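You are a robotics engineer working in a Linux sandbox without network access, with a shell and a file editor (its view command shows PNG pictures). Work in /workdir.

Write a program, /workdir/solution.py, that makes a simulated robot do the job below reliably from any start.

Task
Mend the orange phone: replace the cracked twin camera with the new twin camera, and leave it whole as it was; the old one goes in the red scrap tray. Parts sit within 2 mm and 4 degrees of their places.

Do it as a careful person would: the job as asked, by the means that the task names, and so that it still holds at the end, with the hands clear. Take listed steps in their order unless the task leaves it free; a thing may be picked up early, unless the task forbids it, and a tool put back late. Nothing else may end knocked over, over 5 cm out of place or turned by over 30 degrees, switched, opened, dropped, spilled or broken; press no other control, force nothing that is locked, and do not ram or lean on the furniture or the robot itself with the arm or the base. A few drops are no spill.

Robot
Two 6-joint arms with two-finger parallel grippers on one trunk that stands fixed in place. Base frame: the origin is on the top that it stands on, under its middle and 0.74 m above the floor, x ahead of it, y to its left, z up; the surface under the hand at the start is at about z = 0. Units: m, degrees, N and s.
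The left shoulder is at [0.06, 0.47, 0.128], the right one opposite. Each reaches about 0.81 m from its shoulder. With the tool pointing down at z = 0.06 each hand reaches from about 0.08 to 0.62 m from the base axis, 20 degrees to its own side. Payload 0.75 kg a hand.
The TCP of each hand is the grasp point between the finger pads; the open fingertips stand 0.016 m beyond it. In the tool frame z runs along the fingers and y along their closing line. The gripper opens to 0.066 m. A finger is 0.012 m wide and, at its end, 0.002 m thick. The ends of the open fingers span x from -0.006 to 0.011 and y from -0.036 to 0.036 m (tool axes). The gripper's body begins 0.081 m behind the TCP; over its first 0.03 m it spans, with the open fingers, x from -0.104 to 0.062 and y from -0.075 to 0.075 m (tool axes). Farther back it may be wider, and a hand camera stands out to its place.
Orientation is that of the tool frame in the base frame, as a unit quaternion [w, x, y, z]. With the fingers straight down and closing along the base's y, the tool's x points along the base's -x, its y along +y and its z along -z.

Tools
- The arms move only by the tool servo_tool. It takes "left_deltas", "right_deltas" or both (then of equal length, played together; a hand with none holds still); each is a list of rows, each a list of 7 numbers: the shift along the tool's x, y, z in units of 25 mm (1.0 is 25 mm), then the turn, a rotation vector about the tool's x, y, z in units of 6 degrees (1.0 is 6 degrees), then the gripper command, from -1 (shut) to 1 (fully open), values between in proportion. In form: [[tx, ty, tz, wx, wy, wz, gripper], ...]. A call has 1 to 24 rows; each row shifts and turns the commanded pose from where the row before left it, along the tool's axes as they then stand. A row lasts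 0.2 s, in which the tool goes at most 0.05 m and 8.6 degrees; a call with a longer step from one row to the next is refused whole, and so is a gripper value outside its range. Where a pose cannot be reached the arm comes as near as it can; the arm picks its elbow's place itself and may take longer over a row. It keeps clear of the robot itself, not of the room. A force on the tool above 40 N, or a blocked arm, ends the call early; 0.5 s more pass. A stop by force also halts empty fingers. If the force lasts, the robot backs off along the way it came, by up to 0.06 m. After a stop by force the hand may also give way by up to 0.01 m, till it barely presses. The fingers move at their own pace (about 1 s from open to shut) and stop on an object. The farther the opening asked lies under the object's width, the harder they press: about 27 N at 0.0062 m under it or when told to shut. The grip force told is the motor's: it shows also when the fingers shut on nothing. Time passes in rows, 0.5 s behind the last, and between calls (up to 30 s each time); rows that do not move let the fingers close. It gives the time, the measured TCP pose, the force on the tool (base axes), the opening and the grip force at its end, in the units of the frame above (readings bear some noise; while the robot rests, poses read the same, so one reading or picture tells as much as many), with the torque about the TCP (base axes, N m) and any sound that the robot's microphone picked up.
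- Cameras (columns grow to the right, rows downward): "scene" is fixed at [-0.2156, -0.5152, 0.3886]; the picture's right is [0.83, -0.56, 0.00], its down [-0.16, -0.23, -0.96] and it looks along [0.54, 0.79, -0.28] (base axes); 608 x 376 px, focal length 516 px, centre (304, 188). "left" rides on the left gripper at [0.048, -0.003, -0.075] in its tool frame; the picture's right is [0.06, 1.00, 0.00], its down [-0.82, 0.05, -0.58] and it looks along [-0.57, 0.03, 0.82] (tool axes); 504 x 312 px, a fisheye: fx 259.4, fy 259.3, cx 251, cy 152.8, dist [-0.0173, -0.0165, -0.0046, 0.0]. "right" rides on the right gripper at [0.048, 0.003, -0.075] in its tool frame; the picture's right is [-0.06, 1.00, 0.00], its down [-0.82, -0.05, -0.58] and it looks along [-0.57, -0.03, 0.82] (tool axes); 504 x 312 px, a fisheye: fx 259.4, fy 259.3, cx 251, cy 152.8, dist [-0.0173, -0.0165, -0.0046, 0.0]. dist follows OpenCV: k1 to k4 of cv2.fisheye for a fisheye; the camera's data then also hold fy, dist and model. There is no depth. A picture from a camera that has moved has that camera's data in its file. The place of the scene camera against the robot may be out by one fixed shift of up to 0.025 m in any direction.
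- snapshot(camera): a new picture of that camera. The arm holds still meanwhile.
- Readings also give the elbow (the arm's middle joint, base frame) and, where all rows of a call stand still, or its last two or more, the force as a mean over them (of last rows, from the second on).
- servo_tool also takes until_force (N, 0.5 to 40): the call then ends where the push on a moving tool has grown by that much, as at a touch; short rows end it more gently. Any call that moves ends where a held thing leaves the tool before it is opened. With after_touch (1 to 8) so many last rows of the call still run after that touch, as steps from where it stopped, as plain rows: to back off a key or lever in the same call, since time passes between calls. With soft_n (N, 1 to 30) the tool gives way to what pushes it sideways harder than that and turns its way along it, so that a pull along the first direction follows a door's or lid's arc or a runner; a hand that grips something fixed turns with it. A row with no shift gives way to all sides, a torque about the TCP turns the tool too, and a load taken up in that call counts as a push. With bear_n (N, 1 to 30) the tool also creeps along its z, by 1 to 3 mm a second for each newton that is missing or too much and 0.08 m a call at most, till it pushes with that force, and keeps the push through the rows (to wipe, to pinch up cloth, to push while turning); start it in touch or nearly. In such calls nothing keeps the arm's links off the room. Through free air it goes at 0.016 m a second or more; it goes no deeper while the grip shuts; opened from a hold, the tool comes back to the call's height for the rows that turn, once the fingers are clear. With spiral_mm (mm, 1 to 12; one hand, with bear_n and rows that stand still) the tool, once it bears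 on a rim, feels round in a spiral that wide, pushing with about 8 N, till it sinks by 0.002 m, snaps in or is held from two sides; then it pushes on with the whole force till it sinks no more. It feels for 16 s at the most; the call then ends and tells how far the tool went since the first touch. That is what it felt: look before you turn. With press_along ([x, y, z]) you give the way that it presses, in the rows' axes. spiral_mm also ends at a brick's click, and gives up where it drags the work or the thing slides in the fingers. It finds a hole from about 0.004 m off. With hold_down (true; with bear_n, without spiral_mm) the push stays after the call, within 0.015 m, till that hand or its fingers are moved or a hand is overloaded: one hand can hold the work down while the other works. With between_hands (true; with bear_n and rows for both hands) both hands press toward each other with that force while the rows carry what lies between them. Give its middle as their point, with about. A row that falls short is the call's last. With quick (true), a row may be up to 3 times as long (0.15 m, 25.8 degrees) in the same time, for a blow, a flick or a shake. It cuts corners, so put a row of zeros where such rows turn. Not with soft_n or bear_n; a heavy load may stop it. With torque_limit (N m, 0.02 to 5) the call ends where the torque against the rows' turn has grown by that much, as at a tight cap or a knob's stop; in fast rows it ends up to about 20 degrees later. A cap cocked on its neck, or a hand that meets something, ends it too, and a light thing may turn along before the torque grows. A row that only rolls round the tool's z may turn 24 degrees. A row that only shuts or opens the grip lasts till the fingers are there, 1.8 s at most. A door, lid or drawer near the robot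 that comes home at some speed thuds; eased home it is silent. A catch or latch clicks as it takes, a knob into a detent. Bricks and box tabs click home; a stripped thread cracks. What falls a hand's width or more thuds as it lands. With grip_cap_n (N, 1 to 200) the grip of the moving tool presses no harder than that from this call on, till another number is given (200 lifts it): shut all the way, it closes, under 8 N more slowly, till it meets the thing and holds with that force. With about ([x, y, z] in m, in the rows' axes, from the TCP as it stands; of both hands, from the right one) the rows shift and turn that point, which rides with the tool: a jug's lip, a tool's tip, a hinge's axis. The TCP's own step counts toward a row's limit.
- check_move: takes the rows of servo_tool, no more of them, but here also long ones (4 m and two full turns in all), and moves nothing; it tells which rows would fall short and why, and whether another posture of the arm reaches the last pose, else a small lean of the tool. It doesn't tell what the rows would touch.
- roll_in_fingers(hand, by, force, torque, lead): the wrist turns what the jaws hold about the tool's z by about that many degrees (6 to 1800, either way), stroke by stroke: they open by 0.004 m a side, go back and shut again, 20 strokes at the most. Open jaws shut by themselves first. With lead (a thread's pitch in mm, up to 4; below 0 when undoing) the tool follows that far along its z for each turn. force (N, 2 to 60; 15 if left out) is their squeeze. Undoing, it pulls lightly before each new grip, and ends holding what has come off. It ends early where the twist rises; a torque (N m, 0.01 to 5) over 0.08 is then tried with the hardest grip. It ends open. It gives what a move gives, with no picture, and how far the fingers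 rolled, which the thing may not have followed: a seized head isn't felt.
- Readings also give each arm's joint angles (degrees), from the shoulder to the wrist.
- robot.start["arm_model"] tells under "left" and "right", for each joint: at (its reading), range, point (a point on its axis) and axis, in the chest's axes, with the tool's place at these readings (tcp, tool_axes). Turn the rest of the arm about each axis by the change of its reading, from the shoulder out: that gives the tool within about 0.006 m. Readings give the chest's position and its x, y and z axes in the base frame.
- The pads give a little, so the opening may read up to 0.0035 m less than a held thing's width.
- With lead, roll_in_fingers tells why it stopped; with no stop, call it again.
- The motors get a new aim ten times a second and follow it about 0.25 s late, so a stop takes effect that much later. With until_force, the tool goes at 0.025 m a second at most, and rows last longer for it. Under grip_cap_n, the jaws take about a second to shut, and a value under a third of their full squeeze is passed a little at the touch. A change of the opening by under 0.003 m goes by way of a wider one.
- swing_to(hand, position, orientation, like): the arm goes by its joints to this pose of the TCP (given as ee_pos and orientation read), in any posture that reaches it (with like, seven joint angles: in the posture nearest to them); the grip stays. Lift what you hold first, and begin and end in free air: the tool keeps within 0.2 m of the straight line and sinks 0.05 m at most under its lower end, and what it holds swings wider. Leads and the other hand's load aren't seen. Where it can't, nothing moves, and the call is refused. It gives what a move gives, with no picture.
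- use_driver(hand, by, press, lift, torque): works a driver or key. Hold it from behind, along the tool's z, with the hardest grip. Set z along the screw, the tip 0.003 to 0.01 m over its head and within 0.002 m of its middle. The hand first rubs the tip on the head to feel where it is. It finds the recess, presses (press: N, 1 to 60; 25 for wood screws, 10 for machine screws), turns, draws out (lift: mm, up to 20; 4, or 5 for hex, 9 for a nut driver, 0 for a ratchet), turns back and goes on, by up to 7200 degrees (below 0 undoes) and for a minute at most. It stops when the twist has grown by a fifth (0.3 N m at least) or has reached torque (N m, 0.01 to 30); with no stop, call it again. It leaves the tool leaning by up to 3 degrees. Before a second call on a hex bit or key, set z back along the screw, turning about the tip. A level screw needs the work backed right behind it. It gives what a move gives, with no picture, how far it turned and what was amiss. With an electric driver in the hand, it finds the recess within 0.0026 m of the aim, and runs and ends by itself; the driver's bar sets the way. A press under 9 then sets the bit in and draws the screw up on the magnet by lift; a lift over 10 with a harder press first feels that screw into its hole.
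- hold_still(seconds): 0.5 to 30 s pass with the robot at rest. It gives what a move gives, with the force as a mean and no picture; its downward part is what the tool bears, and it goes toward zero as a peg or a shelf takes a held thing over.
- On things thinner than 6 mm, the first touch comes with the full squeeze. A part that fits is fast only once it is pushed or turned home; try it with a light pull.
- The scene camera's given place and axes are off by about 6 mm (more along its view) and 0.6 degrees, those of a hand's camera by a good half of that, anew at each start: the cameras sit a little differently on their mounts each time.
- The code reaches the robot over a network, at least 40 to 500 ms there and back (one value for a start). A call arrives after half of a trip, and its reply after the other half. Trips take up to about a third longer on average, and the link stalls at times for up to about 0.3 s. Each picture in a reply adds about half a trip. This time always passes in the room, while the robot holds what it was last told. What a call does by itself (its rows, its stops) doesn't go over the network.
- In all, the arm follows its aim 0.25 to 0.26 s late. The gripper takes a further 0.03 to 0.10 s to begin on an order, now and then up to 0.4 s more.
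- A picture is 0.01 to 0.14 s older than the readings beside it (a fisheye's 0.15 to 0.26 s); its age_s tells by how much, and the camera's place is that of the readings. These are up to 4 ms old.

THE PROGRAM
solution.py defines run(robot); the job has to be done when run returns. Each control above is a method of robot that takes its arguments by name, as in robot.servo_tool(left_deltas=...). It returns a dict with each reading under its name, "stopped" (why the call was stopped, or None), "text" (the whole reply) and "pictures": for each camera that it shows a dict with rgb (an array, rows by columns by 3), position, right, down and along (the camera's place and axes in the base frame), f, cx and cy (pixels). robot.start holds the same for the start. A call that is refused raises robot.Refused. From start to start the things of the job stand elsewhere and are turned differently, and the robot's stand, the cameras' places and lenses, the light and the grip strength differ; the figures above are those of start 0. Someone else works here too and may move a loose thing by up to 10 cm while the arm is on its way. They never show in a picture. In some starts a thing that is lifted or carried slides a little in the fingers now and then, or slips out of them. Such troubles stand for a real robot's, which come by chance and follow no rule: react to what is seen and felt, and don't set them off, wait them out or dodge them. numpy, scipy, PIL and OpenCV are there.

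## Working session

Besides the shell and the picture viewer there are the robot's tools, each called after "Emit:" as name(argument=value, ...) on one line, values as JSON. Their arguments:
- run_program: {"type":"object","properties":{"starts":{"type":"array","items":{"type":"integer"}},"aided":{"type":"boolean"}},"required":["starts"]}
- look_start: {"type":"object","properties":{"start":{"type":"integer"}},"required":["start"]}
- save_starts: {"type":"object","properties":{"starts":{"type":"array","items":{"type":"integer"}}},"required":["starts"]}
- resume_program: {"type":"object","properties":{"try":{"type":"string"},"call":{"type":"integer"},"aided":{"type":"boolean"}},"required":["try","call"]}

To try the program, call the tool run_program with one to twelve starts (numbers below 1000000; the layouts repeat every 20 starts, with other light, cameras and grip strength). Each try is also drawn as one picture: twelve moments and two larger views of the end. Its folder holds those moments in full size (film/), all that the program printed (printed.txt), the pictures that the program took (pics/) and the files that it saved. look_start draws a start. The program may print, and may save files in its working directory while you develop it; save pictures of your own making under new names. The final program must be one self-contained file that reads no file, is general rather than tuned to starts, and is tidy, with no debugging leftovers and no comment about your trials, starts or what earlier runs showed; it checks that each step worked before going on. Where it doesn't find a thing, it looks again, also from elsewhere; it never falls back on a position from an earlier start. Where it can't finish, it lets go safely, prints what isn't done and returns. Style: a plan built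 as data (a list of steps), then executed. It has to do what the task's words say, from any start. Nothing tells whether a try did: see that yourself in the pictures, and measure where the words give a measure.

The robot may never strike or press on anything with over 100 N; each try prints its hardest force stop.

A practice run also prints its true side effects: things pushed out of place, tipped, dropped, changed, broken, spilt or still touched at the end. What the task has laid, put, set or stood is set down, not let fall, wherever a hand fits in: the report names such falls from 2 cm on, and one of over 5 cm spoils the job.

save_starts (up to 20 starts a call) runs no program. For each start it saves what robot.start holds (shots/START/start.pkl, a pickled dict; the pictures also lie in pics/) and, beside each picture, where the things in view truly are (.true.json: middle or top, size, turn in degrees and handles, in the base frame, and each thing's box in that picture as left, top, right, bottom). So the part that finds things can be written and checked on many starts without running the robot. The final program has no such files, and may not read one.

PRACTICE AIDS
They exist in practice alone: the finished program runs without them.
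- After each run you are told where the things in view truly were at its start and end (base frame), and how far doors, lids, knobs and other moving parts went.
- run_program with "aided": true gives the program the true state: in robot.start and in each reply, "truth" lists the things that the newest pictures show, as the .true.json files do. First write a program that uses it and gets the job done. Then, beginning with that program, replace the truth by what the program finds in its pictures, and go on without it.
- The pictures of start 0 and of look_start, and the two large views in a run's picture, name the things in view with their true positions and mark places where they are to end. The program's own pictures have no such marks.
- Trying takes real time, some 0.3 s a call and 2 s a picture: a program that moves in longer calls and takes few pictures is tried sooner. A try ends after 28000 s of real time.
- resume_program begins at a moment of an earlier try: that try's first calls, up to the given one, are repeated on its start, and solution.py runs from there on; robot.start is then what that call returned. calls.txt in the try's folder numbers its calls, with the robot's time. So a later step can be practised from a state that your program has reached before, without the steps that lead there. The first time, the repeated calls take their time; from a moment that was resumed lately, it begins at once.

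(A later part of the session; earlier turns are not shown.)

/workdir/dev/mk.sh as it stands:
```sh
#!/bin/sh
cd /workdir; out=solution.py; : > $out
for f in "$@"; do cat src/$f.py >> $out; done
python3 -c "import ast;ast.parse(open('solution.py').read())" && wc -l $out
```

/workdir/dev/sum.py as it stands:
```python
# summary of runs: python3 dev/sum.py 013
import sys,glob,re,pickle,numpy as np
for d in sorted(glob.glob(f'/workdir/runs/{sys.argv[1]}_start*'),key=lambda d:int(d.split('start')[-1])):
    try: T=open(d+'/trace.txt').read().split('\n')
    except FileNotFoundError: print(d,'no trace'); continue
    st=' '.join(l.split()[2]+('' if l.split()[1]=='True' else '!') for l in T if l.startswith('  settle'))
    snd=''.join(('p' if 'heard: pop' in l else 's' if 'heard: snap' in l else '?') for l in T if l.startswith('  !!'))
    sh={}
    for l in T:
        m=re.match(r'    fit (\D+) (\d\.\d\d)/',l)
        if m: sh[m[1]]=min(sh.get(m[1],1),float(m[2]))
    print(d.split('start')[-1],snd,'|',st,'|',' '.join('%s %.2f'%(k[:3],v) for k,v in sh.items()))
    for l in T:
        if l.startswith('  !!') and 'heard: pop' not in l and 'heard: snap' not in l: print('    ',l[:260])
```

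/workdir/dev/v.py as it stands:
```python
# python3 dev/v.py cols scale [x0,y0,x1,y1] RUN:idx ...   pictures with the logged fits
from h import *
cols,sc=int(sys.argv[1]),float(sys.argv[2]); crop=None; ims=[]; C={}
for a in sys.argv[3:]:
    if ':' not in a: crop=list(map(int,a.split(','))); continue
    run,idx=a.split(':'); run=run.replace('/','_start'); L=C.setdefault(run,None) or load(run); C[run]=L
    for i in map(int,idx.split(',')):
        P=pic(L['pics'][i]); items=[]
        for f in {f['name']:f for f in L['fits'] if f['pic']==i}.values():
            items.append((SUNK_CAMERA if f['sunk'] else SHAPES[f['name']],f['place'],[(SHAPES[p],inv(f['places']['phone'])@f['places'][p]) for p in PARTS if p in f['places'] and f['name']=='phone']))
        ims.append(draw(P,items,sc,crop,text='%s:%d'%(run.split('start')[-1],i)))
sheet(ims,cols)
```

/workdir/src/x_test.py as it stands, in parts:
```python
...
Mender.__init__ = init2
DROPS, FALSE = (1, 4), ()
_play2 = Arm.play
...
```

Emit:
run_program(starts=[50,51,52,53,54,55], aided=true)

```text
start 50: the program ran to its end; ended at 243 s after 207 calls; force stops 0; side effects: none; picture: runs/023_start50/film.png
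truly, at the start (base frame, m): new twin camera middle [0.097, 0.201, 0.019], turned -121.0 degrees; orange phone cover middle [0.25, 0.15, 0.031], turned -90.0 degrees; cracked twin camera middle [0.297, 0.15, 0.022], turned -90.0 degrees; scrap top [0.21, -0.005, 0.004], turned -90.0 degrees; keypad phone leaflet middle [0.509, -0.47, 0.133], turned -90.0 degrees; logic board middle [0.295, -0.332, 0.017], turned -90.0 degrees; front parts board middle [0.25, -0.285, 0.008], turned -90.0 degrees; rear parts board middle [0.25, -0.655, 0.008], turned -90.0 degrees; front shell middle [0.295, -0.238, 0.019], turned -90.0 degrees; slim battery middle [0.17, -0.597, 0.018], turned -90.0 degrees; camera leaflet middle [0.482, 0.162, 0.133], turned -78.0 degrees; camera rest middle [0.097, 0.201, 0.008], turned -121.0 degrees
truly, at the end (base frame, m): new twin camera middle [0.297, 0.15, 0.022], turned -90.0 degrees; camera bracket middle [0.297, 0.15, 0.024], turned -90.0 degrees; orange phone cover middle [0.25, 0.15, 0.031], turned -90.0 degrees; cracked twin camera middle [0.209, -0.009, 0.008], turned -90.0 degrees; scrap top [0.21, -0.008, 0.004], turned -90.0 degrees; camera leaflet middle [0.482, 0.162, 0.133], turned -78.0 degrees; keypad phone leaflet middle [0.509, -0.47, 0.133], turned -90.0 degrees; logic board middle [0.295, -0.332, 0.017], turned -90.0 degrees; camera rest middle [0.097, 0.201, 0.008], turned -121.0 degrees; front parts board middle [0.25, -0.285, 0.008], turned -90.0 degrees; red scrap tray middle [0.21, -0.008, 0.011], turned -90.0 degrees; front shell middle [0.295, -0.238, 0.019], turned -90.0 degrees; small display middle [0.17, -0.332, 0.017], turned -90.0 degrees; rubber keypad middle [0.17, -0.238, 0.017], turned -90.0 degrees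; slim battery middle [0.17, -0.597, 0.018], turned -90.0 degrees; rear parts board middle [0.25, -0.655, 0.008], turned -90.0 degrees
test {'lay_aside bracket': 0.665159121714074, 'seat bracket': 0.26394008281404874}
[17] take the bracket off: TEST drop of the bracket at [306.65  52.29  52.85] None
[18] take the bracket off: the bracket lies on something else
[45] put the bracket back: TEST drop of the bracket at [309.18  71.06  55.06] None
pics 64 calls 138 time 243.3

start 51: the program ran to its end; ended at 260 s after 195 calls; force stops 0; side effects: none; picture: runs/023_start51/film.png
truly, at the start (base frame, m): new twin camera middle [0.17, 0.119, 0.019], turned -64.0 degrees; orange phone cover middle [0.35, 0.1, 0.031], turned -90.0 degrees; cracked twin camera middle [0.397, 0.1, 0.022], turned -90.0 degrees; scrap top [0.31, -0.055, 0.004], turned -90.0 degrees; red scrap tray middle [0.31, -0.055, 0.011], turned -90.0 degrees; camera rest middle [0.17, 0.119, 0.008], turned -64.0 degrees; front shell middle [0.395, -0.288, 0.019], turned -90.0 degrees; rubber keypad middle [0.27, -0.288, 0.017], turned -90.0 degrees; camera leaflet middle [0.594, 0.208, 0.133], turned -82.0 degrees; front parts board middle [0.35, -0.335, 0.008], turned -90.0 degrees; logic board middle [0.395, -0.382, 0.017], turned -90.0 degrees; small display middle [0.27, -0.382, 0.017], turned -90.0 degrees
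truly, at the end (base frame, m): new twin camera middle [0.397, 0.1, 0.022], turned -90.0 degrees; camera bracket middle [0.397, 0.1, 0.024], turned -90.0 degrees; orange phone cover middle [0.35, 0.1, 0.031], turned -90.0 degrees; cracked twin camera middle [0.302, -0.038, 0.008], turned -90.0 degrees; scrap top [0.31, -0.055, 0.004], turned -90.0 degrees; camera rest middle [0.17, 0.119, 0.008], turned -64.0 degrees; small display middle [0.27, -0.382, 0.017], turned -90.0 degrees; logic board middle [0.395, -0.382, 0.017], turned -90.0 degrees; front parts board middle [0.35, -0.335, 0.008], turned -90.0 degrees; rubber keypad middle [0.27, -0.288, 0.017], turned -90.0 degrees; front shell middle [0.395, -0.288, 0.019], turned -90.0 degrees; red scrap tray middle [0.31, -0.055, 0.011], turned -90.0 degrees; camera leaflet middle [0.594, 0.208, 0.133], turned -82.0 degrees; keypad phone leaflet middle [0.609, -0.52, 0.133], turned -90.0 degrees; slim battery middle [0.27, -0.647, 0.018], turned -90.0 degrees; rear parts board middle [0.35, -0.705, 0.008], turned -90.0 degrees
test {'lay_aside bracket': 0.3027640394524118, 'seat bracket': 0.314272189669547}
[17] take the bracket off: TEST drop of the bracket at [315.81 159.58  52.86] None
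[44] put the bracket back: TEST drop of the bracket at [317.8  156.5   53.76] None
pics 64 calls 126 time 260.2

start 52: the program ran to its end; ended at 348 s after 213 calls; force stops 0; side effects: none; picture: runs/023_start52/film.png
truly, at the start (base frame, m): new twin camera middle [0.288, 0.256, 0.019], turned -92.0 degrees; camera bracket middle [0.347, 0.1, 0.024], turned -90.0 degrees; orange phone cover middle [0.3, 0.1, 0.031], turned -90.0 degrees; cracked twin camera middle [0.347, 0.1, 0.022], turned -90.0 degrees; scrap top [0.26, -0.055, 0.004], turned -90.0 degrees; red scrap tray middle [0.26, -0.055, 0.011], turned -90.0 degrees; camera leaflet middle [0.496, 0.037, 0.133], turned -88.0 degrees; camera rest middle [0.288, 0.256, 0.008], turned -92.0 degrees; front shell middle [0.345, -0.288, 0.019], turned -90.0 degrees; rubber keypad middle [0.22, -0.288, 0.017], turned -90.0 degrees; front parts board middle [0.3, -0.335, 0.008], turned -90.0 degrees; logic board middle [0.345, -0.382, 0.017], turned -90.0 degrees; small display middle [0.22, -0.382, 0.017], turned -90.0 degrees
truly, at the end (base frame, m): new twin camera middle [0.347, 0.1, 0.022], turned -90.0 degrees; camera bracket middle [0.347, 0.1, 0.024], turned -90.0 degrees; orange phone cover middle [0.3, 0.1, 0.031], turned -90.0 degrees; cracked twin camera middle [0.253, -0.038, 0.008], turned -90.0 degrees; scrap top [0.26, -0.055, 0.004], turned -90.0 degrees; camera rest middle [0.288, 0.256, 0.008], turned -92.0 degrees; logic board middle [0.345, -0.382, 0.017], turned -90.0 degrees; front parts board middle [0.3, -0.335, 0.008], turned -90.0 degrees; small display middle [0.22, -0.382, 0.017], turned -90.0 degrees; front shell middle [0.345, -0.288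, 0.019], turned -90.0 degrees; rubber keypad middle [0.22, -0.288, 0.017], turned -90.0 degrees; keypad phone leaflet middle [0.559, -0.52, 0.133], turned -90.0 degrees; camera leaflet middle [0.496, 0.037, 0.133], turned -88.0 degrees; red scrap tray middle [0.26, -0.055, 0.011], turned -90.0 degrees; slim battery middle [0.22, -0.647, 0.018], turned -90.0 degrees; rear parts board middle [0.3, -0.705, 0.008], turned -90.0 degrees
test {'lay_aside bracket': 0.777096531949417, 'seat bracket': 0.30220148429891797}
[17] take the bracket off: TEST drop of the bracket at [191.62  63.6   54.24] None
[18] take the bracket off: the bracket lies on something else
[46] put the bracket back: TEST drop of the bracket at [286.33  87.35  55.78] None
pics 67 calls 141 time 347.5

start 53: the program ran to its end; ended at 265 s after 192 calls; force stops 0; side effects: none; picture: runs/023_start53/film.png
truly, at the start (base frame, m): new twin camera middle [0.19, 0.145, 0.019], turned -91.0 degrees; orange phone cover middle [0.35, 0.1, 0.031], turned -90.0 degrees; cracked twin camera middle [0.397, 0.1, 0.022], turned -90.0 degrees; scrap top [0.31, -0.055, 0.004], turned -90.0 degrees; red scrap tray middle [0.31, -0.055, 0.011], turned -90.0 degrees; front shell middle [0.395, -0.288, 0.019], turned -90.0 degrees; rubber keypad middle [0.27, -0.288, 0.017], turned -90.0 degrees; camera leaflet middle [0.598, 0.034, 0.133], turned -86.0 degrees; camera rest middle [0.19, 0.145, 0.008], turned -91.0 degrees; front parts board middle [0.35, -0.335, 0.008], turned -90.0 degrees; logic board middle [0.395, -0.382, 0.017], turned -90.0 degrees; small display middle [0.27, -0.382, 0.017], turned -90.0 degrees
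truly, at the end (base frame, m): new twin camera middle [0.397, 0.1, 0.022], turned -90.0 degrees; camera bracket middle [0.397, 0.1, 0.024], turned -90.0 degrees; orange phone cover middle [0.35, 0.1, 0.031], turned -90.0 degrees; cracked twin camera middle [0.301, -0.038, 0.008], turned -90.0 degrees; scrap top [0.31, -0.055, 0.004], turned -90.0 degrees; camera rest middle [0.19, 0.145, 0.008], turned -91.0 degrees; small display middle [0.27, -0.382, 0.017], turned -90.0 degrees; logic board middle [0.395, -0.382, 0.017], turned -90.0 degrees; front parts board middle [0.35, -0.335, 0.008], turned -90.0 degrees; rubber keypad middle [0.27, -0.288, 0.017], turned -90.0 degrees; front shell middle [0.395, -0.288, 0.019], turned -90.0 degrees; red scrap tray middle [0.31, -0.055, 0.011], turned -90.0 degrees; keypad phone leaflet middle [0.609, -0.52, 0.133], turned -90.0 degrees; slim battery middle [0.27, -0.647, 0.018], turned -90.0 degrees; camera leaflet middle [0.598, 0.034, 0.133], turned -86.0 degrees; rear parts board middle [0.35, -0.705, 0.008], turned -90.0 degrees
test {'lay_aside bracket': 0.39661226679257844, 'seat bracket': 0.6813450942425059}
[17] take the bracket off: TEST drop of the bracket at [286.89  69.08  52.19] None
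[45] put the bracket back: TEST drop of the bracket at [368.94  89.58  52.6 ] None
pics 65 calls 122 time 264.7

start 54: the program ran to its end; ended at 323 s after 209 calls; force stops 0; side effects: none; picture: runs/023_start54/film.png
truly, at the start (base frame, m): new twin camera middle [0.169, 0.218, 0.019], turned -123.0 degrees; orange phone cover middle [0.35, 0.2, 0.031], turned -90.0 degrees; cracked twin camera middle [0.397, 0.2, 0.022], turned -90.0 degrees; scrap top [0.31, 0.045, 0.004], turned -90.0 degrees; slim battery middle [0.27, -0.547, 0.018], turned -90.0 degrees; keypad phone leaflet middle [0.609, -0.42, 0.133], turned -90.0 degrees; rear parts board middle [0.35, -0.605, 0.008], turned -90.0 degrees; logic board middle [0.395, -0.282, 0.017], turned -90.0 degrees; small display middle [0.27, -0.282, 0.017], turned -90.0 degrees; front parts board middle [0.35, -0.235, 0.008], turned -90.0 degrees; front shell middle [0.395, -0.188, 0.019], turned -90.0 degrees; rubber keypad middle [0.27, -0.188, 0.017], turned -90.0 degrees; camera rest middle [0.169, 0.218, 0.008], turned -123.0 degrees; camera leaflet middle [0.604, 0.133, 0.133], turned -87.0 degrees
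truly, at the end (base frame, m): new twin camera middle [0.397, 0.2, 0.022], turned -90.0 degrees; camera bracket middle [0.397, 0.2, 0.024], turned -90.0 degrees; orange phone cover middle [0.35, 0.2, 0.031], turned -90.0 degrees; cracked twin camera middle [0.31, 0.047, 0.008], turned -90.0 degrees; scrap top [0.31, 0.045, 0.004], turned -90.0 degrees; camera rest middle [0.169, 0.218, 0.008], turned -123.0 degrees; red scrap tray middle [0.31, 0.045, 0.011], turned -90.0 degrees; small display middle [0.27, -0.282, 0.017], turned -90.0 degrees; logic board middle [0.395, -0.282, 0.017], turned -90.0 degrees; slim battery middle [0.27, -0.547, 0.018], turned -90.0 degrees; front parts board middle [0.35, -0.235, 0.008], turned -90.0 degrees; rubber keypad middle [0.27, -0.188, 0.017], turned -90.0 degrees; keypad phone leaflet middle [0.609, -0.42, 0.133], turned -90.0 degrees; front shell middle [0.395, -0.188, 0.019], turned -90.0 degrees; rear parts board middle [0.35, -0.605, 0.008], turned -90.0 degrees; camera leaflet middle [0.604, 0.133, 0.133], turned -87.0 degrees
test {'lay_aside bracket': 0.6220458700516586, 'seat bracket': 0.8589055247788062}
[18] take the bracket off: TEST drop of the bracket at [409.05 301.78  55.63] None
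[19] take the bracket off: the bracket lies on something else
[45] put the bracket back: TEST drop of the bracket at [396.3  206.63  53.95] None
pics 65 calls 139 time 323.0

start 55: the program ran to its end; ended at 346 s after 223 calls; force stops 0; side effects: none; picture: runs/023_start55/film.png
truly, at the start (base frame, m): new twin camera middle [0.187, 0.128, 0.019], turned -54.0 degrees; orange phone cover middle [0.35, 0.1, 0.031], turned -90.0 degrees; cracked twin camera middle [0.397, 0.1, 0.022], turned -90.0 degrees; scrap top [0.31, -0.055, 0.004], turned -90.0 degrees; red scrap tray middle [0.31, -0.055, 0.011], turned -90.0 degrees; front shell middle [0.395, -0.288, 0.019], turned -90.0 degrees; rubber keypad middle [0.27, -0.288, 0.017], turned -90.0 degrees; camera rest middle [0.187, 0.128, 0.008], turned -54.0 degrees; front parts board middle [0.35, -0.335, 0.008], turned -90.0 degrees; camera leaflet middle [0.587, 0.19, 0.133], turned -97.0 degrees; logic board middle [0.395, -0.382, 0.017], turned -90.0 degrees; small display middle [0.27, -0.382, 0.017], turned -90.0 degrees
truly, at the end (base frame, m): new twin camera middle [0.397, 0.1, 0.022], turned -90.0 degrees; camera bracket middle [0.397, 0.1, 0.024], turned -90.0 degrees; orange phone cover middle [0.35, 0.1, 0.031], turned -90.0 degrees; cracked twin camera middle [0.303, -0.04, 0.008], turned -90.0 degrees; scrap top [0.31, -0.055, 0.004], turned -90.0 degrees; camera rest middle [0.187, 0.128, 0.008], turned -54.0 degrees; small display middle [0.27, -0.382, 0.017], turned -90.0 degrees; logic board middle [0.395, -0.382, 0.017], turned -90.0 degrees; front parts board middle [0.35, -0.335, 0.008], turned -90.0 degrees; rubber keypad middle [0.27, -0.288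, 0.017], turned -90.0 degrees; front shell middle [0.395, -0.288, 0.019], turned -90.0 degrees; red scrap tray middle [0.31, -0.055, 0.011], turned -90.0 degrees; camera leaflet middle [0.587, 0.19, 0.133], turned -97.0 degrees; keypad phone leaflet middle [0.609, -0.52, 0.133], turned -90.0 degrees; slim battery middle [0.27, -0.647, 0.018], turned -90.0 degrees; rear parts board middle [0.35, -0.705, 0.008], turned -90.0 degrees
test {'lay_aside bracket': 0.07230474313626423, 'seat bracket': 0.9736304119012065}
[17] take the bracket off: TEST drop of the bracket at [350.33  78.44  54.3 ] None
[47] put the bracket back: TEST drop of the bracket at [394.87  94.9   53.1 ] None
pics 68 calls 150 time 346.0
```

```bash
cd /workdir; python3 dev/sum.py 023 | cut -c1-200 | grep -v "^  " ; sed -i "s/DROPS, FALSE = (1, 4), ()/DROPS, FALSE = (0, 5), ('tray', 'rest', 'bracket')/" src/x_test.py; dev/mk.sh a_geom b_see c_arm d_shapes e_job x_log x_test
```

```text
50 ppss | 0 0 0 1 0 5 1 6 0 6 1 9 1 0 0 0 2 0 0 2 | pho 0.93 cov 0.99 bra 0.00 cra 0.55 tra 1.00 res 0.99 new 0.48
51 ppss | 1 0 1 0 0 2 2 0 0 0 5 8 0 1 0 2 1 0 0 2 | pho 0.93 cov 0.00 bra 0.00 cra 0.66 tra 1.00 res 0.98 new 0.00
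52 ppss | 0 2 0 1 0 1 1 2 1 4 2 1 0 0 1 10 2 2 3 1 | pho 0.80 cov 0.98 bra 0.00 cra 0.60 tra 1.00 res 0.98 new 0.50
53 ppss | 4 0 0 0 0 2 1 1 0 3 1 0 2 0 2 0 0 3 0 1 1 | pho 0.81 cov 0.99 bra 0.25 cra 0.66 tra 1.00 res 0.99 new 0.50
54 ppss | 0 1 0 4 0 2 0 2 1 3 8 2 0 0 0 2 2 1 3 3 | pho 0.88 cov 0.99 bra 0.00 cra 0.55 tra 1.00 res 0.99 new 0.53
55 ppss | 0 0 0 5 0 2 13 0 0 3 2 2 2 6 2 1 2 1 0 3 0 0 4 | pho 0.90 cov 0.98 bra 0.26 cra 0.61 tra 1.00 res 0.99 new 0.62
1291 solution.py
```

Emit:
run_program(starts=[56,57,58,59,60], aided=true)

```text
start 56: the program ran to its end; ended at 345 s after 269 calls; force stops 0; side effects: none; picture: runs/024_start56/film.png
truly, at the start (base frame, m): new twin camera middle [0.253, 0.215, 0.019], turned -72.0 degrees; orange phone cover middle [0.35, 0.1, 0.031], turned -90.0 degrees; cracked twin camera middle [0.397, 0.1, 0.022], turned -90.0 degrees; scrap top [0.31, -0.055, 0.004], turned -90.0 degrees; red scrap tray middle [0.31, -0.055, 0.011], turned -90.0 degrees; camera rest middle [0.253, 0.215, 0.008], turned -72.0 degrees; front shell middle [0.395, -0.288, 0.019], turned -90.0 degrees; camera leaflet middle [0.607, 0.13, 0.133], turned -92.0 degrees; rubber keypad middle [0.27, -0.288, 0.017], turned -90.0 degrees; front parts board middle [0.35, -0.335, 0.008], turned -90.0 degrees; logic board middle [0.395, -0.382, 0.017], turned -90.0 degrees; small display middle [0.27, -0.382, 0.017], turned -90.0 degrees
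truly, at the end (base frame, m): new twin camera middle [0.397, 0.1, 0.022], turned -89.0 degrees; camera bracket middle [0.397, 0.1, 0.024], turned -90.0 degrees; orange phone cover middle [0.35, 0.1, 0.031], turned -90.0 degrees; cracked twin camera middle [0.302, -0.039, 0.008], turned -90.0 degrees; scrap top [0.31, -0.055, 0.004], turned -90.0 degrees; camera rest middle [0.253, 0.215, 0.008], turned -72.0 degrees; small display middle [0.27, -0.382, 0.017], turned -90.0 degrees; logic board middle [0.395, -0.382, 0.017], turned -90.0 degrees; front parts board middle [0.35, -0.335, 0.008], turned -90.0 degrees; rubber keypad middle [0.27, -0.288, 0.017], turned -90.0 degrees; front shell middle [0.395, -0.288, 0.019], turned -90.0 degrees; red scrap tray middle [0.31, -0.055, 0.011], turned -90.0 degrees; keypad phone leaflet middle [0.609, -0.52, 0.133], turned -90.0 degrees; slim battery middle [0.27, -0.647, 0.018], turned -90.0 degrees; camera leaflet middle [0.607, 0.13, 0.133], turned -92.0 degrees; rear parts board middle [0.35, -0.705, 0.008], turned -90.0 degrees
test {'lay_aside cover': 0.7760745344907141, 'seat cover': 0.21011227960373935, 'tray': 1, 'rest': 1, 'bracket': 1}
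[11] take the cover off: TEST drop of the cover at [396.42 258.56  56.9 ] None
[12] take the cover off: the cover lies on something else
TEST false belief tray [89.53 31.78  0.  ]
TEST false belief rest [ 93.33 -17.72   0.  ]
TEST false belief bracket [-41.66  85.38   0.  ]
[54] put the bracket back: stopped in row 4 (left hand): the held thing left the tool; the commanded pose is now the measured one
[71] put the cover back: TEST drop of the cover at [383.18 279.25  61.1 ] None
pics 86 calls 178 time 344.5

start 57: the program ran to its end; ended at 331 s after 217 calls; force stops 0; side effects: none; picture: runs/024_start57/film.png
truly, at the start (base frame, m): new twin camera middle [0.303, 0.275, 0.019], turned -83.0 degrees; orange phone cover middle [0.35, 0.15, 0.031], turned -90.0 degrees; cracked twin camera middle [0.397, 0.15, 0.022], turned -90.0 degrees; scrap top [0.31, -0.005, 0.004], turned -90.0 degrees; logic board middle [0.395, -0.332, 0.017], turned -90.0 degrees; keypad phone leaflet middle [0.609, -0.47, 0.133], turned -90.0 degrees; slim battery middle [0.27, -0.597, 0.018], turned -90.0 degrees; small display middle [0.27, -0.332, 0.017], turned -90.0 degrees; front parts board middle [0.35, -0.285, 0.008], turned -90.0 degrees; rear parts board middle [0.35, -0.655, 0.008], turned -90.0 degrees; front shell middle [0.395, -0.238, 0.019], turned -90.0 degrees; rubber keypad middle [0.27, -0.238, 0.017], turned -90.0 degrees; camera rest middle [0.303, 0.275, 0.008], turned -83.0 degrees
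truly, at the end (base frame, m): new twin camera middle [0.397, 0.15, 0.022], turned -90.0 degrees; camera bracket middle [0.397, 0.15, 0.024], turned -90.0 degrees; orange phone cover middle [0.35, 0.15, 0.031], turned -90.0 degrees; cracked twin camera middle [0.311, -0.008, 0.008], turned -91.0 degrees; scrap top [0.31, -0.008, 0.004], turned -91.0 degrees; camera rest middle [0.303, 0.275, 0.008], turned -83.0 degrees; small display middle [0.27, -0.332, 0.017], turned -90.0 degrees; logic board middle [0.395, -0.332, 0.017], turned -90.0 degrees; front parts board middle [0.35, -0.285, 0.008], turned -90.0 degrees; rubber keypad middle [0.27, -0.238, 0.017], turned -90.0 degrees; red scrap tray middle [0.31, -0.008, 0.011], turned -91.0 degrees; front shell middle [0.395, -0.238, 0.019], turned -90.0 degrees; slim battery middle [0.27, -0.597, 0.018], turned -90.0 degrees; keypad phone leaflet middle [0.609, -0.47, 0.133], turned -90.0 degrees; camera leaflet middle [0.578, 0.065, 0.133], turned -100.0 degrees; rear parts board middle [0.35, -0.655, 0.008], turned -90.0 degrees
test {'lay_aside cover': 0.4697771980994585, 'seat cover': 0.630956595689531, 'tray': 1, 'rest': 1, 'bracket': 1}
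[11] take the cover off: TEST drop of the cover at [210.05 153.82  56.93] None
TEST false belief tray [92.47 21.79  0.  ]
TEST false belief rest [91.15 26.78  0.  ]
TEST false belief bracket [-56.41 -76.44   0.  ]
[58] put the cover back: TEST drop of the cover at [296.97 113.15  59.86] None
pics 69 calls 143 time 330.9

start 58: the program ran to its end; ended at 322 s after 247 calls; force stops 0; side effects: none; picture: runs/024_start58/film.png
truly, at the start (base frame, m): new twin camera middle [0.323, 0.323, 0.019], turned -112.0 degrees; orange phone cover middle [0.35, 0.2, 0.031], turned -90.0 degrees; cracked twin camera middle [0.397, 0.2, 0.022], turned -90.0 degrees; scrap top [0.31, 0.045, 0.004], turned -90.0 degrees; slim battery middle [0.27, -0.547, 0.018], turned -90.0 degrees; keypad phone leaflet middle [0.609, -0.42, 0.133], turned -90.0 degrees; rear parts board middle [0.35, -0.605, 0.008], turned -90.0 degrees; logic board middle [0.395, -0.282, 0.017], turned -90.0 degrees; camera rest middle [0.323, 0.323, 0.008], turned -112.0 degrees; small display middle [0.27, -0.282, 0.017], turned -90.0 degrees; front parts board middle [0.35, -0.235, 0.008], turned -90.0 degrees; front shell middle [0.395, -0.188, 0.019], turned -90.0 degrees; rubber keypad middle [0.27, -0.188, 0.017], turned -90.0 degrees; camera leaflet middle [0.597, 0.118, 0.133], turned -82.0 degrees; red scrap tray middle [0.31, 0.045, 0.011], turned -90.0 degrees
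truly, at the end (base frame, m): new twin camera middle [0.397, 0.2, 0.022], turned -90.0 degrees; camera bracket middle [0.413, 0.314, 0.003], turned -90.0 degrees; orange phone cover middle [0.162, 0.047, 0.009], turned -90.0 degrees; cracked twin camera middle [0.309, 0.044, 0.008], turned -90.0 degrees; scrap top [0.31, 0.043, 0.004], turned -90.0 degrees; camera rest middle [0.323, 0.323, 0.008], turned -112.0 degrees; red scrap tray middle [0.31, 0.043, 0.011], turned -90.0 degrees; camera leaflet middle [0.597, 0.118, 0.133], turned -82.0 degrees; small display middle [0.27, -0.282, 0.017], turned -90.0 degrees; logic board middle [0.395, -0.282, 0.017], turned -90.0 degrees; slim battery middle [0.27, -0.547, 0.018], turned -90.0 degrees; front parts board middle [0.35, -0.235, 0.008], turned -90.0 degrees; keypad phone leaflet middle [0.609, -0.42, 0.133], turned -90.0 degrees; rubber keypad middle [0.27, -0.188, 0.017], turned -90.0 degrees; rear parts board middle [0.35, -0.605, 0.008], turned -90.0 degrees; front shell middle [0.395, -0.188, 0.019], turned -90.0 degrees
test {'lay_aside cover': 0.8959383141058754, 'seat cover': 0.1888354609302879, 'tray': 1, 'rest': 1, 'bracket': 1}
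[12] take the cover off: TEST drop of the cover at [162.72 198.86  57.33] None
[13] take the cover off: the cover lies on something else
TEST false belief tray [ 30.36 -90.02   0.  ]
TEST false belief rest [-72.43 -61.47   0.  ]
TEST false belief bracket [-68.31  66.02   0.  ]
[56] put the bracket back: the bracket is not where it was
[58] put the bracket back: the bracket is not where it was
[60] put the bracket back: the bracket is not where it was
[63] put the bracket back: the bracket is not where it was
[65] put the bracket back: the bracket is not where it was
[67] put the bracket back: the bracket is not where it was
[67] NOT DONE: put the bracket back; put the cover back; clear the hand away
pics 67 calls 177 time 321.6

start 59: the program ran to its end; ended at 328 s after 259 calls; force stops 0; side effects: none; picture: runs/024_start59/film.png
truly, at the start (base frame, m): new twin camera middle [0.39, 0.288, 0.019], turned -113.0 degrees; orange phone cover middle [0.35, 0.15, 0.031], turned -90.0 degrees; cracked twin camera middle [0.397, 0.15, 0.022], turned -90.0 degrees; scrap top [0.31, -0.005, 0.004], turned -90.0 degrees; logic board middle [0.395, -0.332, 0.017], turned -90.0 degrees; keypad phone leaflet middle [0.609, -0.47, 0.133], turned -90.0 degrees; slim battery middle [0.27, -0.597, 0.018], turned -90.0 degrees; small display middle [0.27, -0.332, 0.017], turned -90.0 degrees; front parts board middle [0.35, -0.285, 0.008], turned -90.0 degrees; rear parts board middle [0.35, -0.655, 0.008], turned -90.0 degrees; camera rest middle [0.39, 0.288, 0.008], turned -113.0 degrees; front shell middle [0.395, -0.238, 0.019], turned -90.0 degrees; rubber keypad middle [0.27, -0.238, 0.017], turned -90.0 degrees; camera leaflet middle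 [0.602, 0.192, 0.133], turned -87.0 degrees; red scrap tray middle [0.31, -0.005, 0.011], turned -90.0 degrees
truly, at the end (base frame, m): new twin camera middle [0.397, 0.15, 0.022], turned -91.0 degrees; camera bracket middle [0.397, 0.15, 0.024], turned -90.0 degrees; orange phone cover middle [0.35, 0.15, 0.031], turned -90.0 degrees; cracked twin camera middle [0.309, -0.006, 0.008], turned -90.0 degrees; scrap top [0.31, -0.006, 0.004], turned -90.0 degrees; camera rest middle [0.39, 0.288, 0.008], turned -113.0 degrees; small display middle [0.27, -0.332, 0.017], turned -90.0 degrees; logic board middle [0.395, -0.332, 0.017], turned -90.0 degrees; front parts board middle [0.35, -0.285, 0.008], turned -90.0 degrees; red scrap tray middle [0.31, -0.006, 0.011], turned -90.0 degrees; rubber keypad middle [0.27, -0.238, 0.017], turned -90.0 degrees; front shell middle [0.395, -0.238, 0.019], turned -90.0 degrees; slim battery middle [0.27, -0.597, 0.018], turned -90.0 degrees; keypad phone leaflet middle [0.609, -0.47, 0.133], turned -90.0 degrees; camera leaflet middle [0.602, 0.192, 0.133], turned -87.0 degrees; rear parts board middle [0.35, -0.655, 0.008], turned -90.0 degrees
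test {'lay_aside cover': 0.3520306467849622, 'seat cover': 0.47390861554133445, 'tray': 1, 'rest': 1, 'bracket': 1}
[11] take the cover off: TEST drop of the cover at [243.97 143.18  56.88] None
TEST false belief tray [-40.32 -86.02   0.  ]
TEST false belief rest [-20.78 -92.7    0.  ]
TEST false belief bracket [94.82 -5.92  0.  ]
[54] put the bracket back: the bracket has sprung out again
[67] put the cover back: TEST drop of the cover at [267.48  94.13  57.96] None
pics 77 calls 177 time 328.1

start 60: the program ran to its end; ended at 291 s after 229 calls; force stops 0; side effects: none; picture: runs/024_start60/film.png
truly, at the start (base frame, m): new twin camera middle [0.19, 0.245, 0.019], turned -65.0 degrees; orange phone cover middle [0.35, 0.1, 0.031], turned -90.0 degrees; cracked twin camera middle [0.397, 0.1, 0.022], turned -90.0 degrees; scrap top [0.31, -0.055, 0.004], turned -90.0 degrees; red scrap tray middle [0.31, -0.055, 0.011], turned -90.0 degrees; camera rest middle [0.19, 0.245, 0.008], turned -65.0 degrees; camera leaflet middle [0.576, 0.083, 0.133], turned -89.0 degrees; rubber keypad middle [0.27, -0.288, 0.017], turned -90.0 degrees; front shell middle [0.395, -0.288, 0.019], turned -90.0 degrees; front parts board middle [0.35, -0.335, 0.008], turned -90.0 degrees; small display middle [0.27, -0.382, 0.017], turned -90.0 degrees; logic board middle [0.395, -0.382, 0.017], turned -90.0 degrees
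truly, at the end (base frame, m): new twin camera middle [0.397, 0.1, 0.022], turned -90.0 degrees; camera bracket middle [0.397, 0.1, 0.024], turned -90.0 degrees; orange phone cover middle [0.35, 0.1, 0.031], turned -90.0 degrees; cracked twin camera middle [0.302, -0.038, 0.008], turned -90.0 degrees; scrap top [0.31, -0.055, 0.004], turned -90.0 degrees; camera rest middle [0.19, 0.245, 0.008], turned -65.0 degrees; small display middle [0.27, -0.382, 0.017], turned -90.0 degrees; logic board middle [0.395, -0.382, 0.017], turned -90.0 degrees; front parts board middle [0.35, -0.335, 0.008], turned -90.0 degrees; rubber keypad middle [0.27, -0.288, 0.017], turned -90.0 degrees; front shell middle [0.395, -0.288, 0.019], turned -90.0 degrees; red scrap tray middle [0.31, -0.055, 0.011], turned -90.0 degrees; keypad phone leaflet middle [0.609, -0.52, 0.133], turned -90.0 degrees; slim battery middle [0.27, -0.647, 0.018], turned -90.0 degrees; camera leaflet middle [0.576, 0.083, 0.133], turned -89.0 degrees; rear parts board middle [0.35, -0.705, 0.008], turned -90.0 degrees
test {'lay_aside cover': 0.6052939054401554, 'seat cover': 0.14701488034066426, 'tray': 1, 'rest': 1, 'bracket': 1}
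[11] take the cover off: TEST drop of the cover at [349.9  216.03  59.09] None
TEST false belief tray [-61.06 -72.78   0.  ]
TEST false belief rest [82.1  47.79  0.  ]
TEST false belief bracket [22.17 92.38  0.  ]
[61] put the cover back: TEST drop of the cover at [366.51 273.26  60.28] None
pics 73 calls 151 time 291.1
```

```bash
cd /workdir; awk '/^52 /,/^60 /' runs/024_start58/trace.txt | cut -c1-160; python3 dev/v.py 3 2.4 140,30,360,230 024/58:53,54,55,56,57,62
```

```text
52 seat.pick.approach.approach.seek t=206 tips [342.79 214.13 119.6 ] w 45.8 Fz -3.3
    fit bracket 0.73/107 [ 0.4   0.38 -0.82 -2.31  0.95 -0.37] 
    search bracket ('0.71/104', array([342.55, 214.96,  13.76,  -1.66,  -1.37,  90.88]))
53 seat.pick.approach.approach t=212 tips [343.33 215.5   52.3 ] w 45.8 Fz 6.1
    fit bracket 0.58/81 [ 3.77  0.6  -2.16 -0.73 -7.51  0.13] 
    search bracket ('0.71/95', array([340.57, 216.96,  17.75,  -0.87,   0.65,  90.98]))
  settle True 0
54 seat.pick.measure t=216 tips [340.89 216.69  28.47] w 45.8 Fz 6.3
    fit bracket 0.71/84 [-0.01 -0.31  0.54 -0.13  0.    0.  ] 
  settle False 24
55 seat.pick.measure t=243 tips [341.54 216.79  22.97] w 45.3 Fz 6.7
    fit bracket 0.68/79 [ 0.06  0.15  0.62 -0.12  0.08 -0.04] 
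## put the bracket back: the bracket is not where it was
56 seat.pick.approach.approach t=248 tips [340.71 216.85  51.88] w 45.9 Fz -5.1
    fit bracket 0.74/101 [-0.27 -0.01 -0.58 -0.04  0.02 -0.03] 
    search bracket ('0.74/101', array([340.91, 216.69,  17.72,  -0.98,   0.57,  90.97]))
  settle True 1
57 seat.pick.measure t=253 tips [340.6  216.46  26.74] w 45.9 Fz -1.0
    fit bracket 0.69/82 [-0.03  0.08  1.   -0.17  0.06  0.11] 
## put the bracket back: the bracket is not where it was
58 seat.pick.approach.approach t=258 tips [340.63 216.35  52.18] w 46.0 Fz -0.5
    fit bracket 0.71/97 [ 0.07  0.01 -0.08 -0.4   0.09 -0.19] 
    search bracket ('0.72/98', array([340.88, 216.75,  17.67,  -1.49,   0.24,  90.74]))
  settle True 0
59 seat.pick.measure t=262 tips [340.67 216.02  27.31] w 46.0 Fz 6.3
    fit bracket 0.70/83 [ 0.12  0.22  0.73  0.43 -0.29  0.2 ] 
## put the bracket back: the bracket is not where it was
60 seat.pick.approach.approach t=267 tips [342.03 215.76  52.83] w 45.8 Fz 0.9
```

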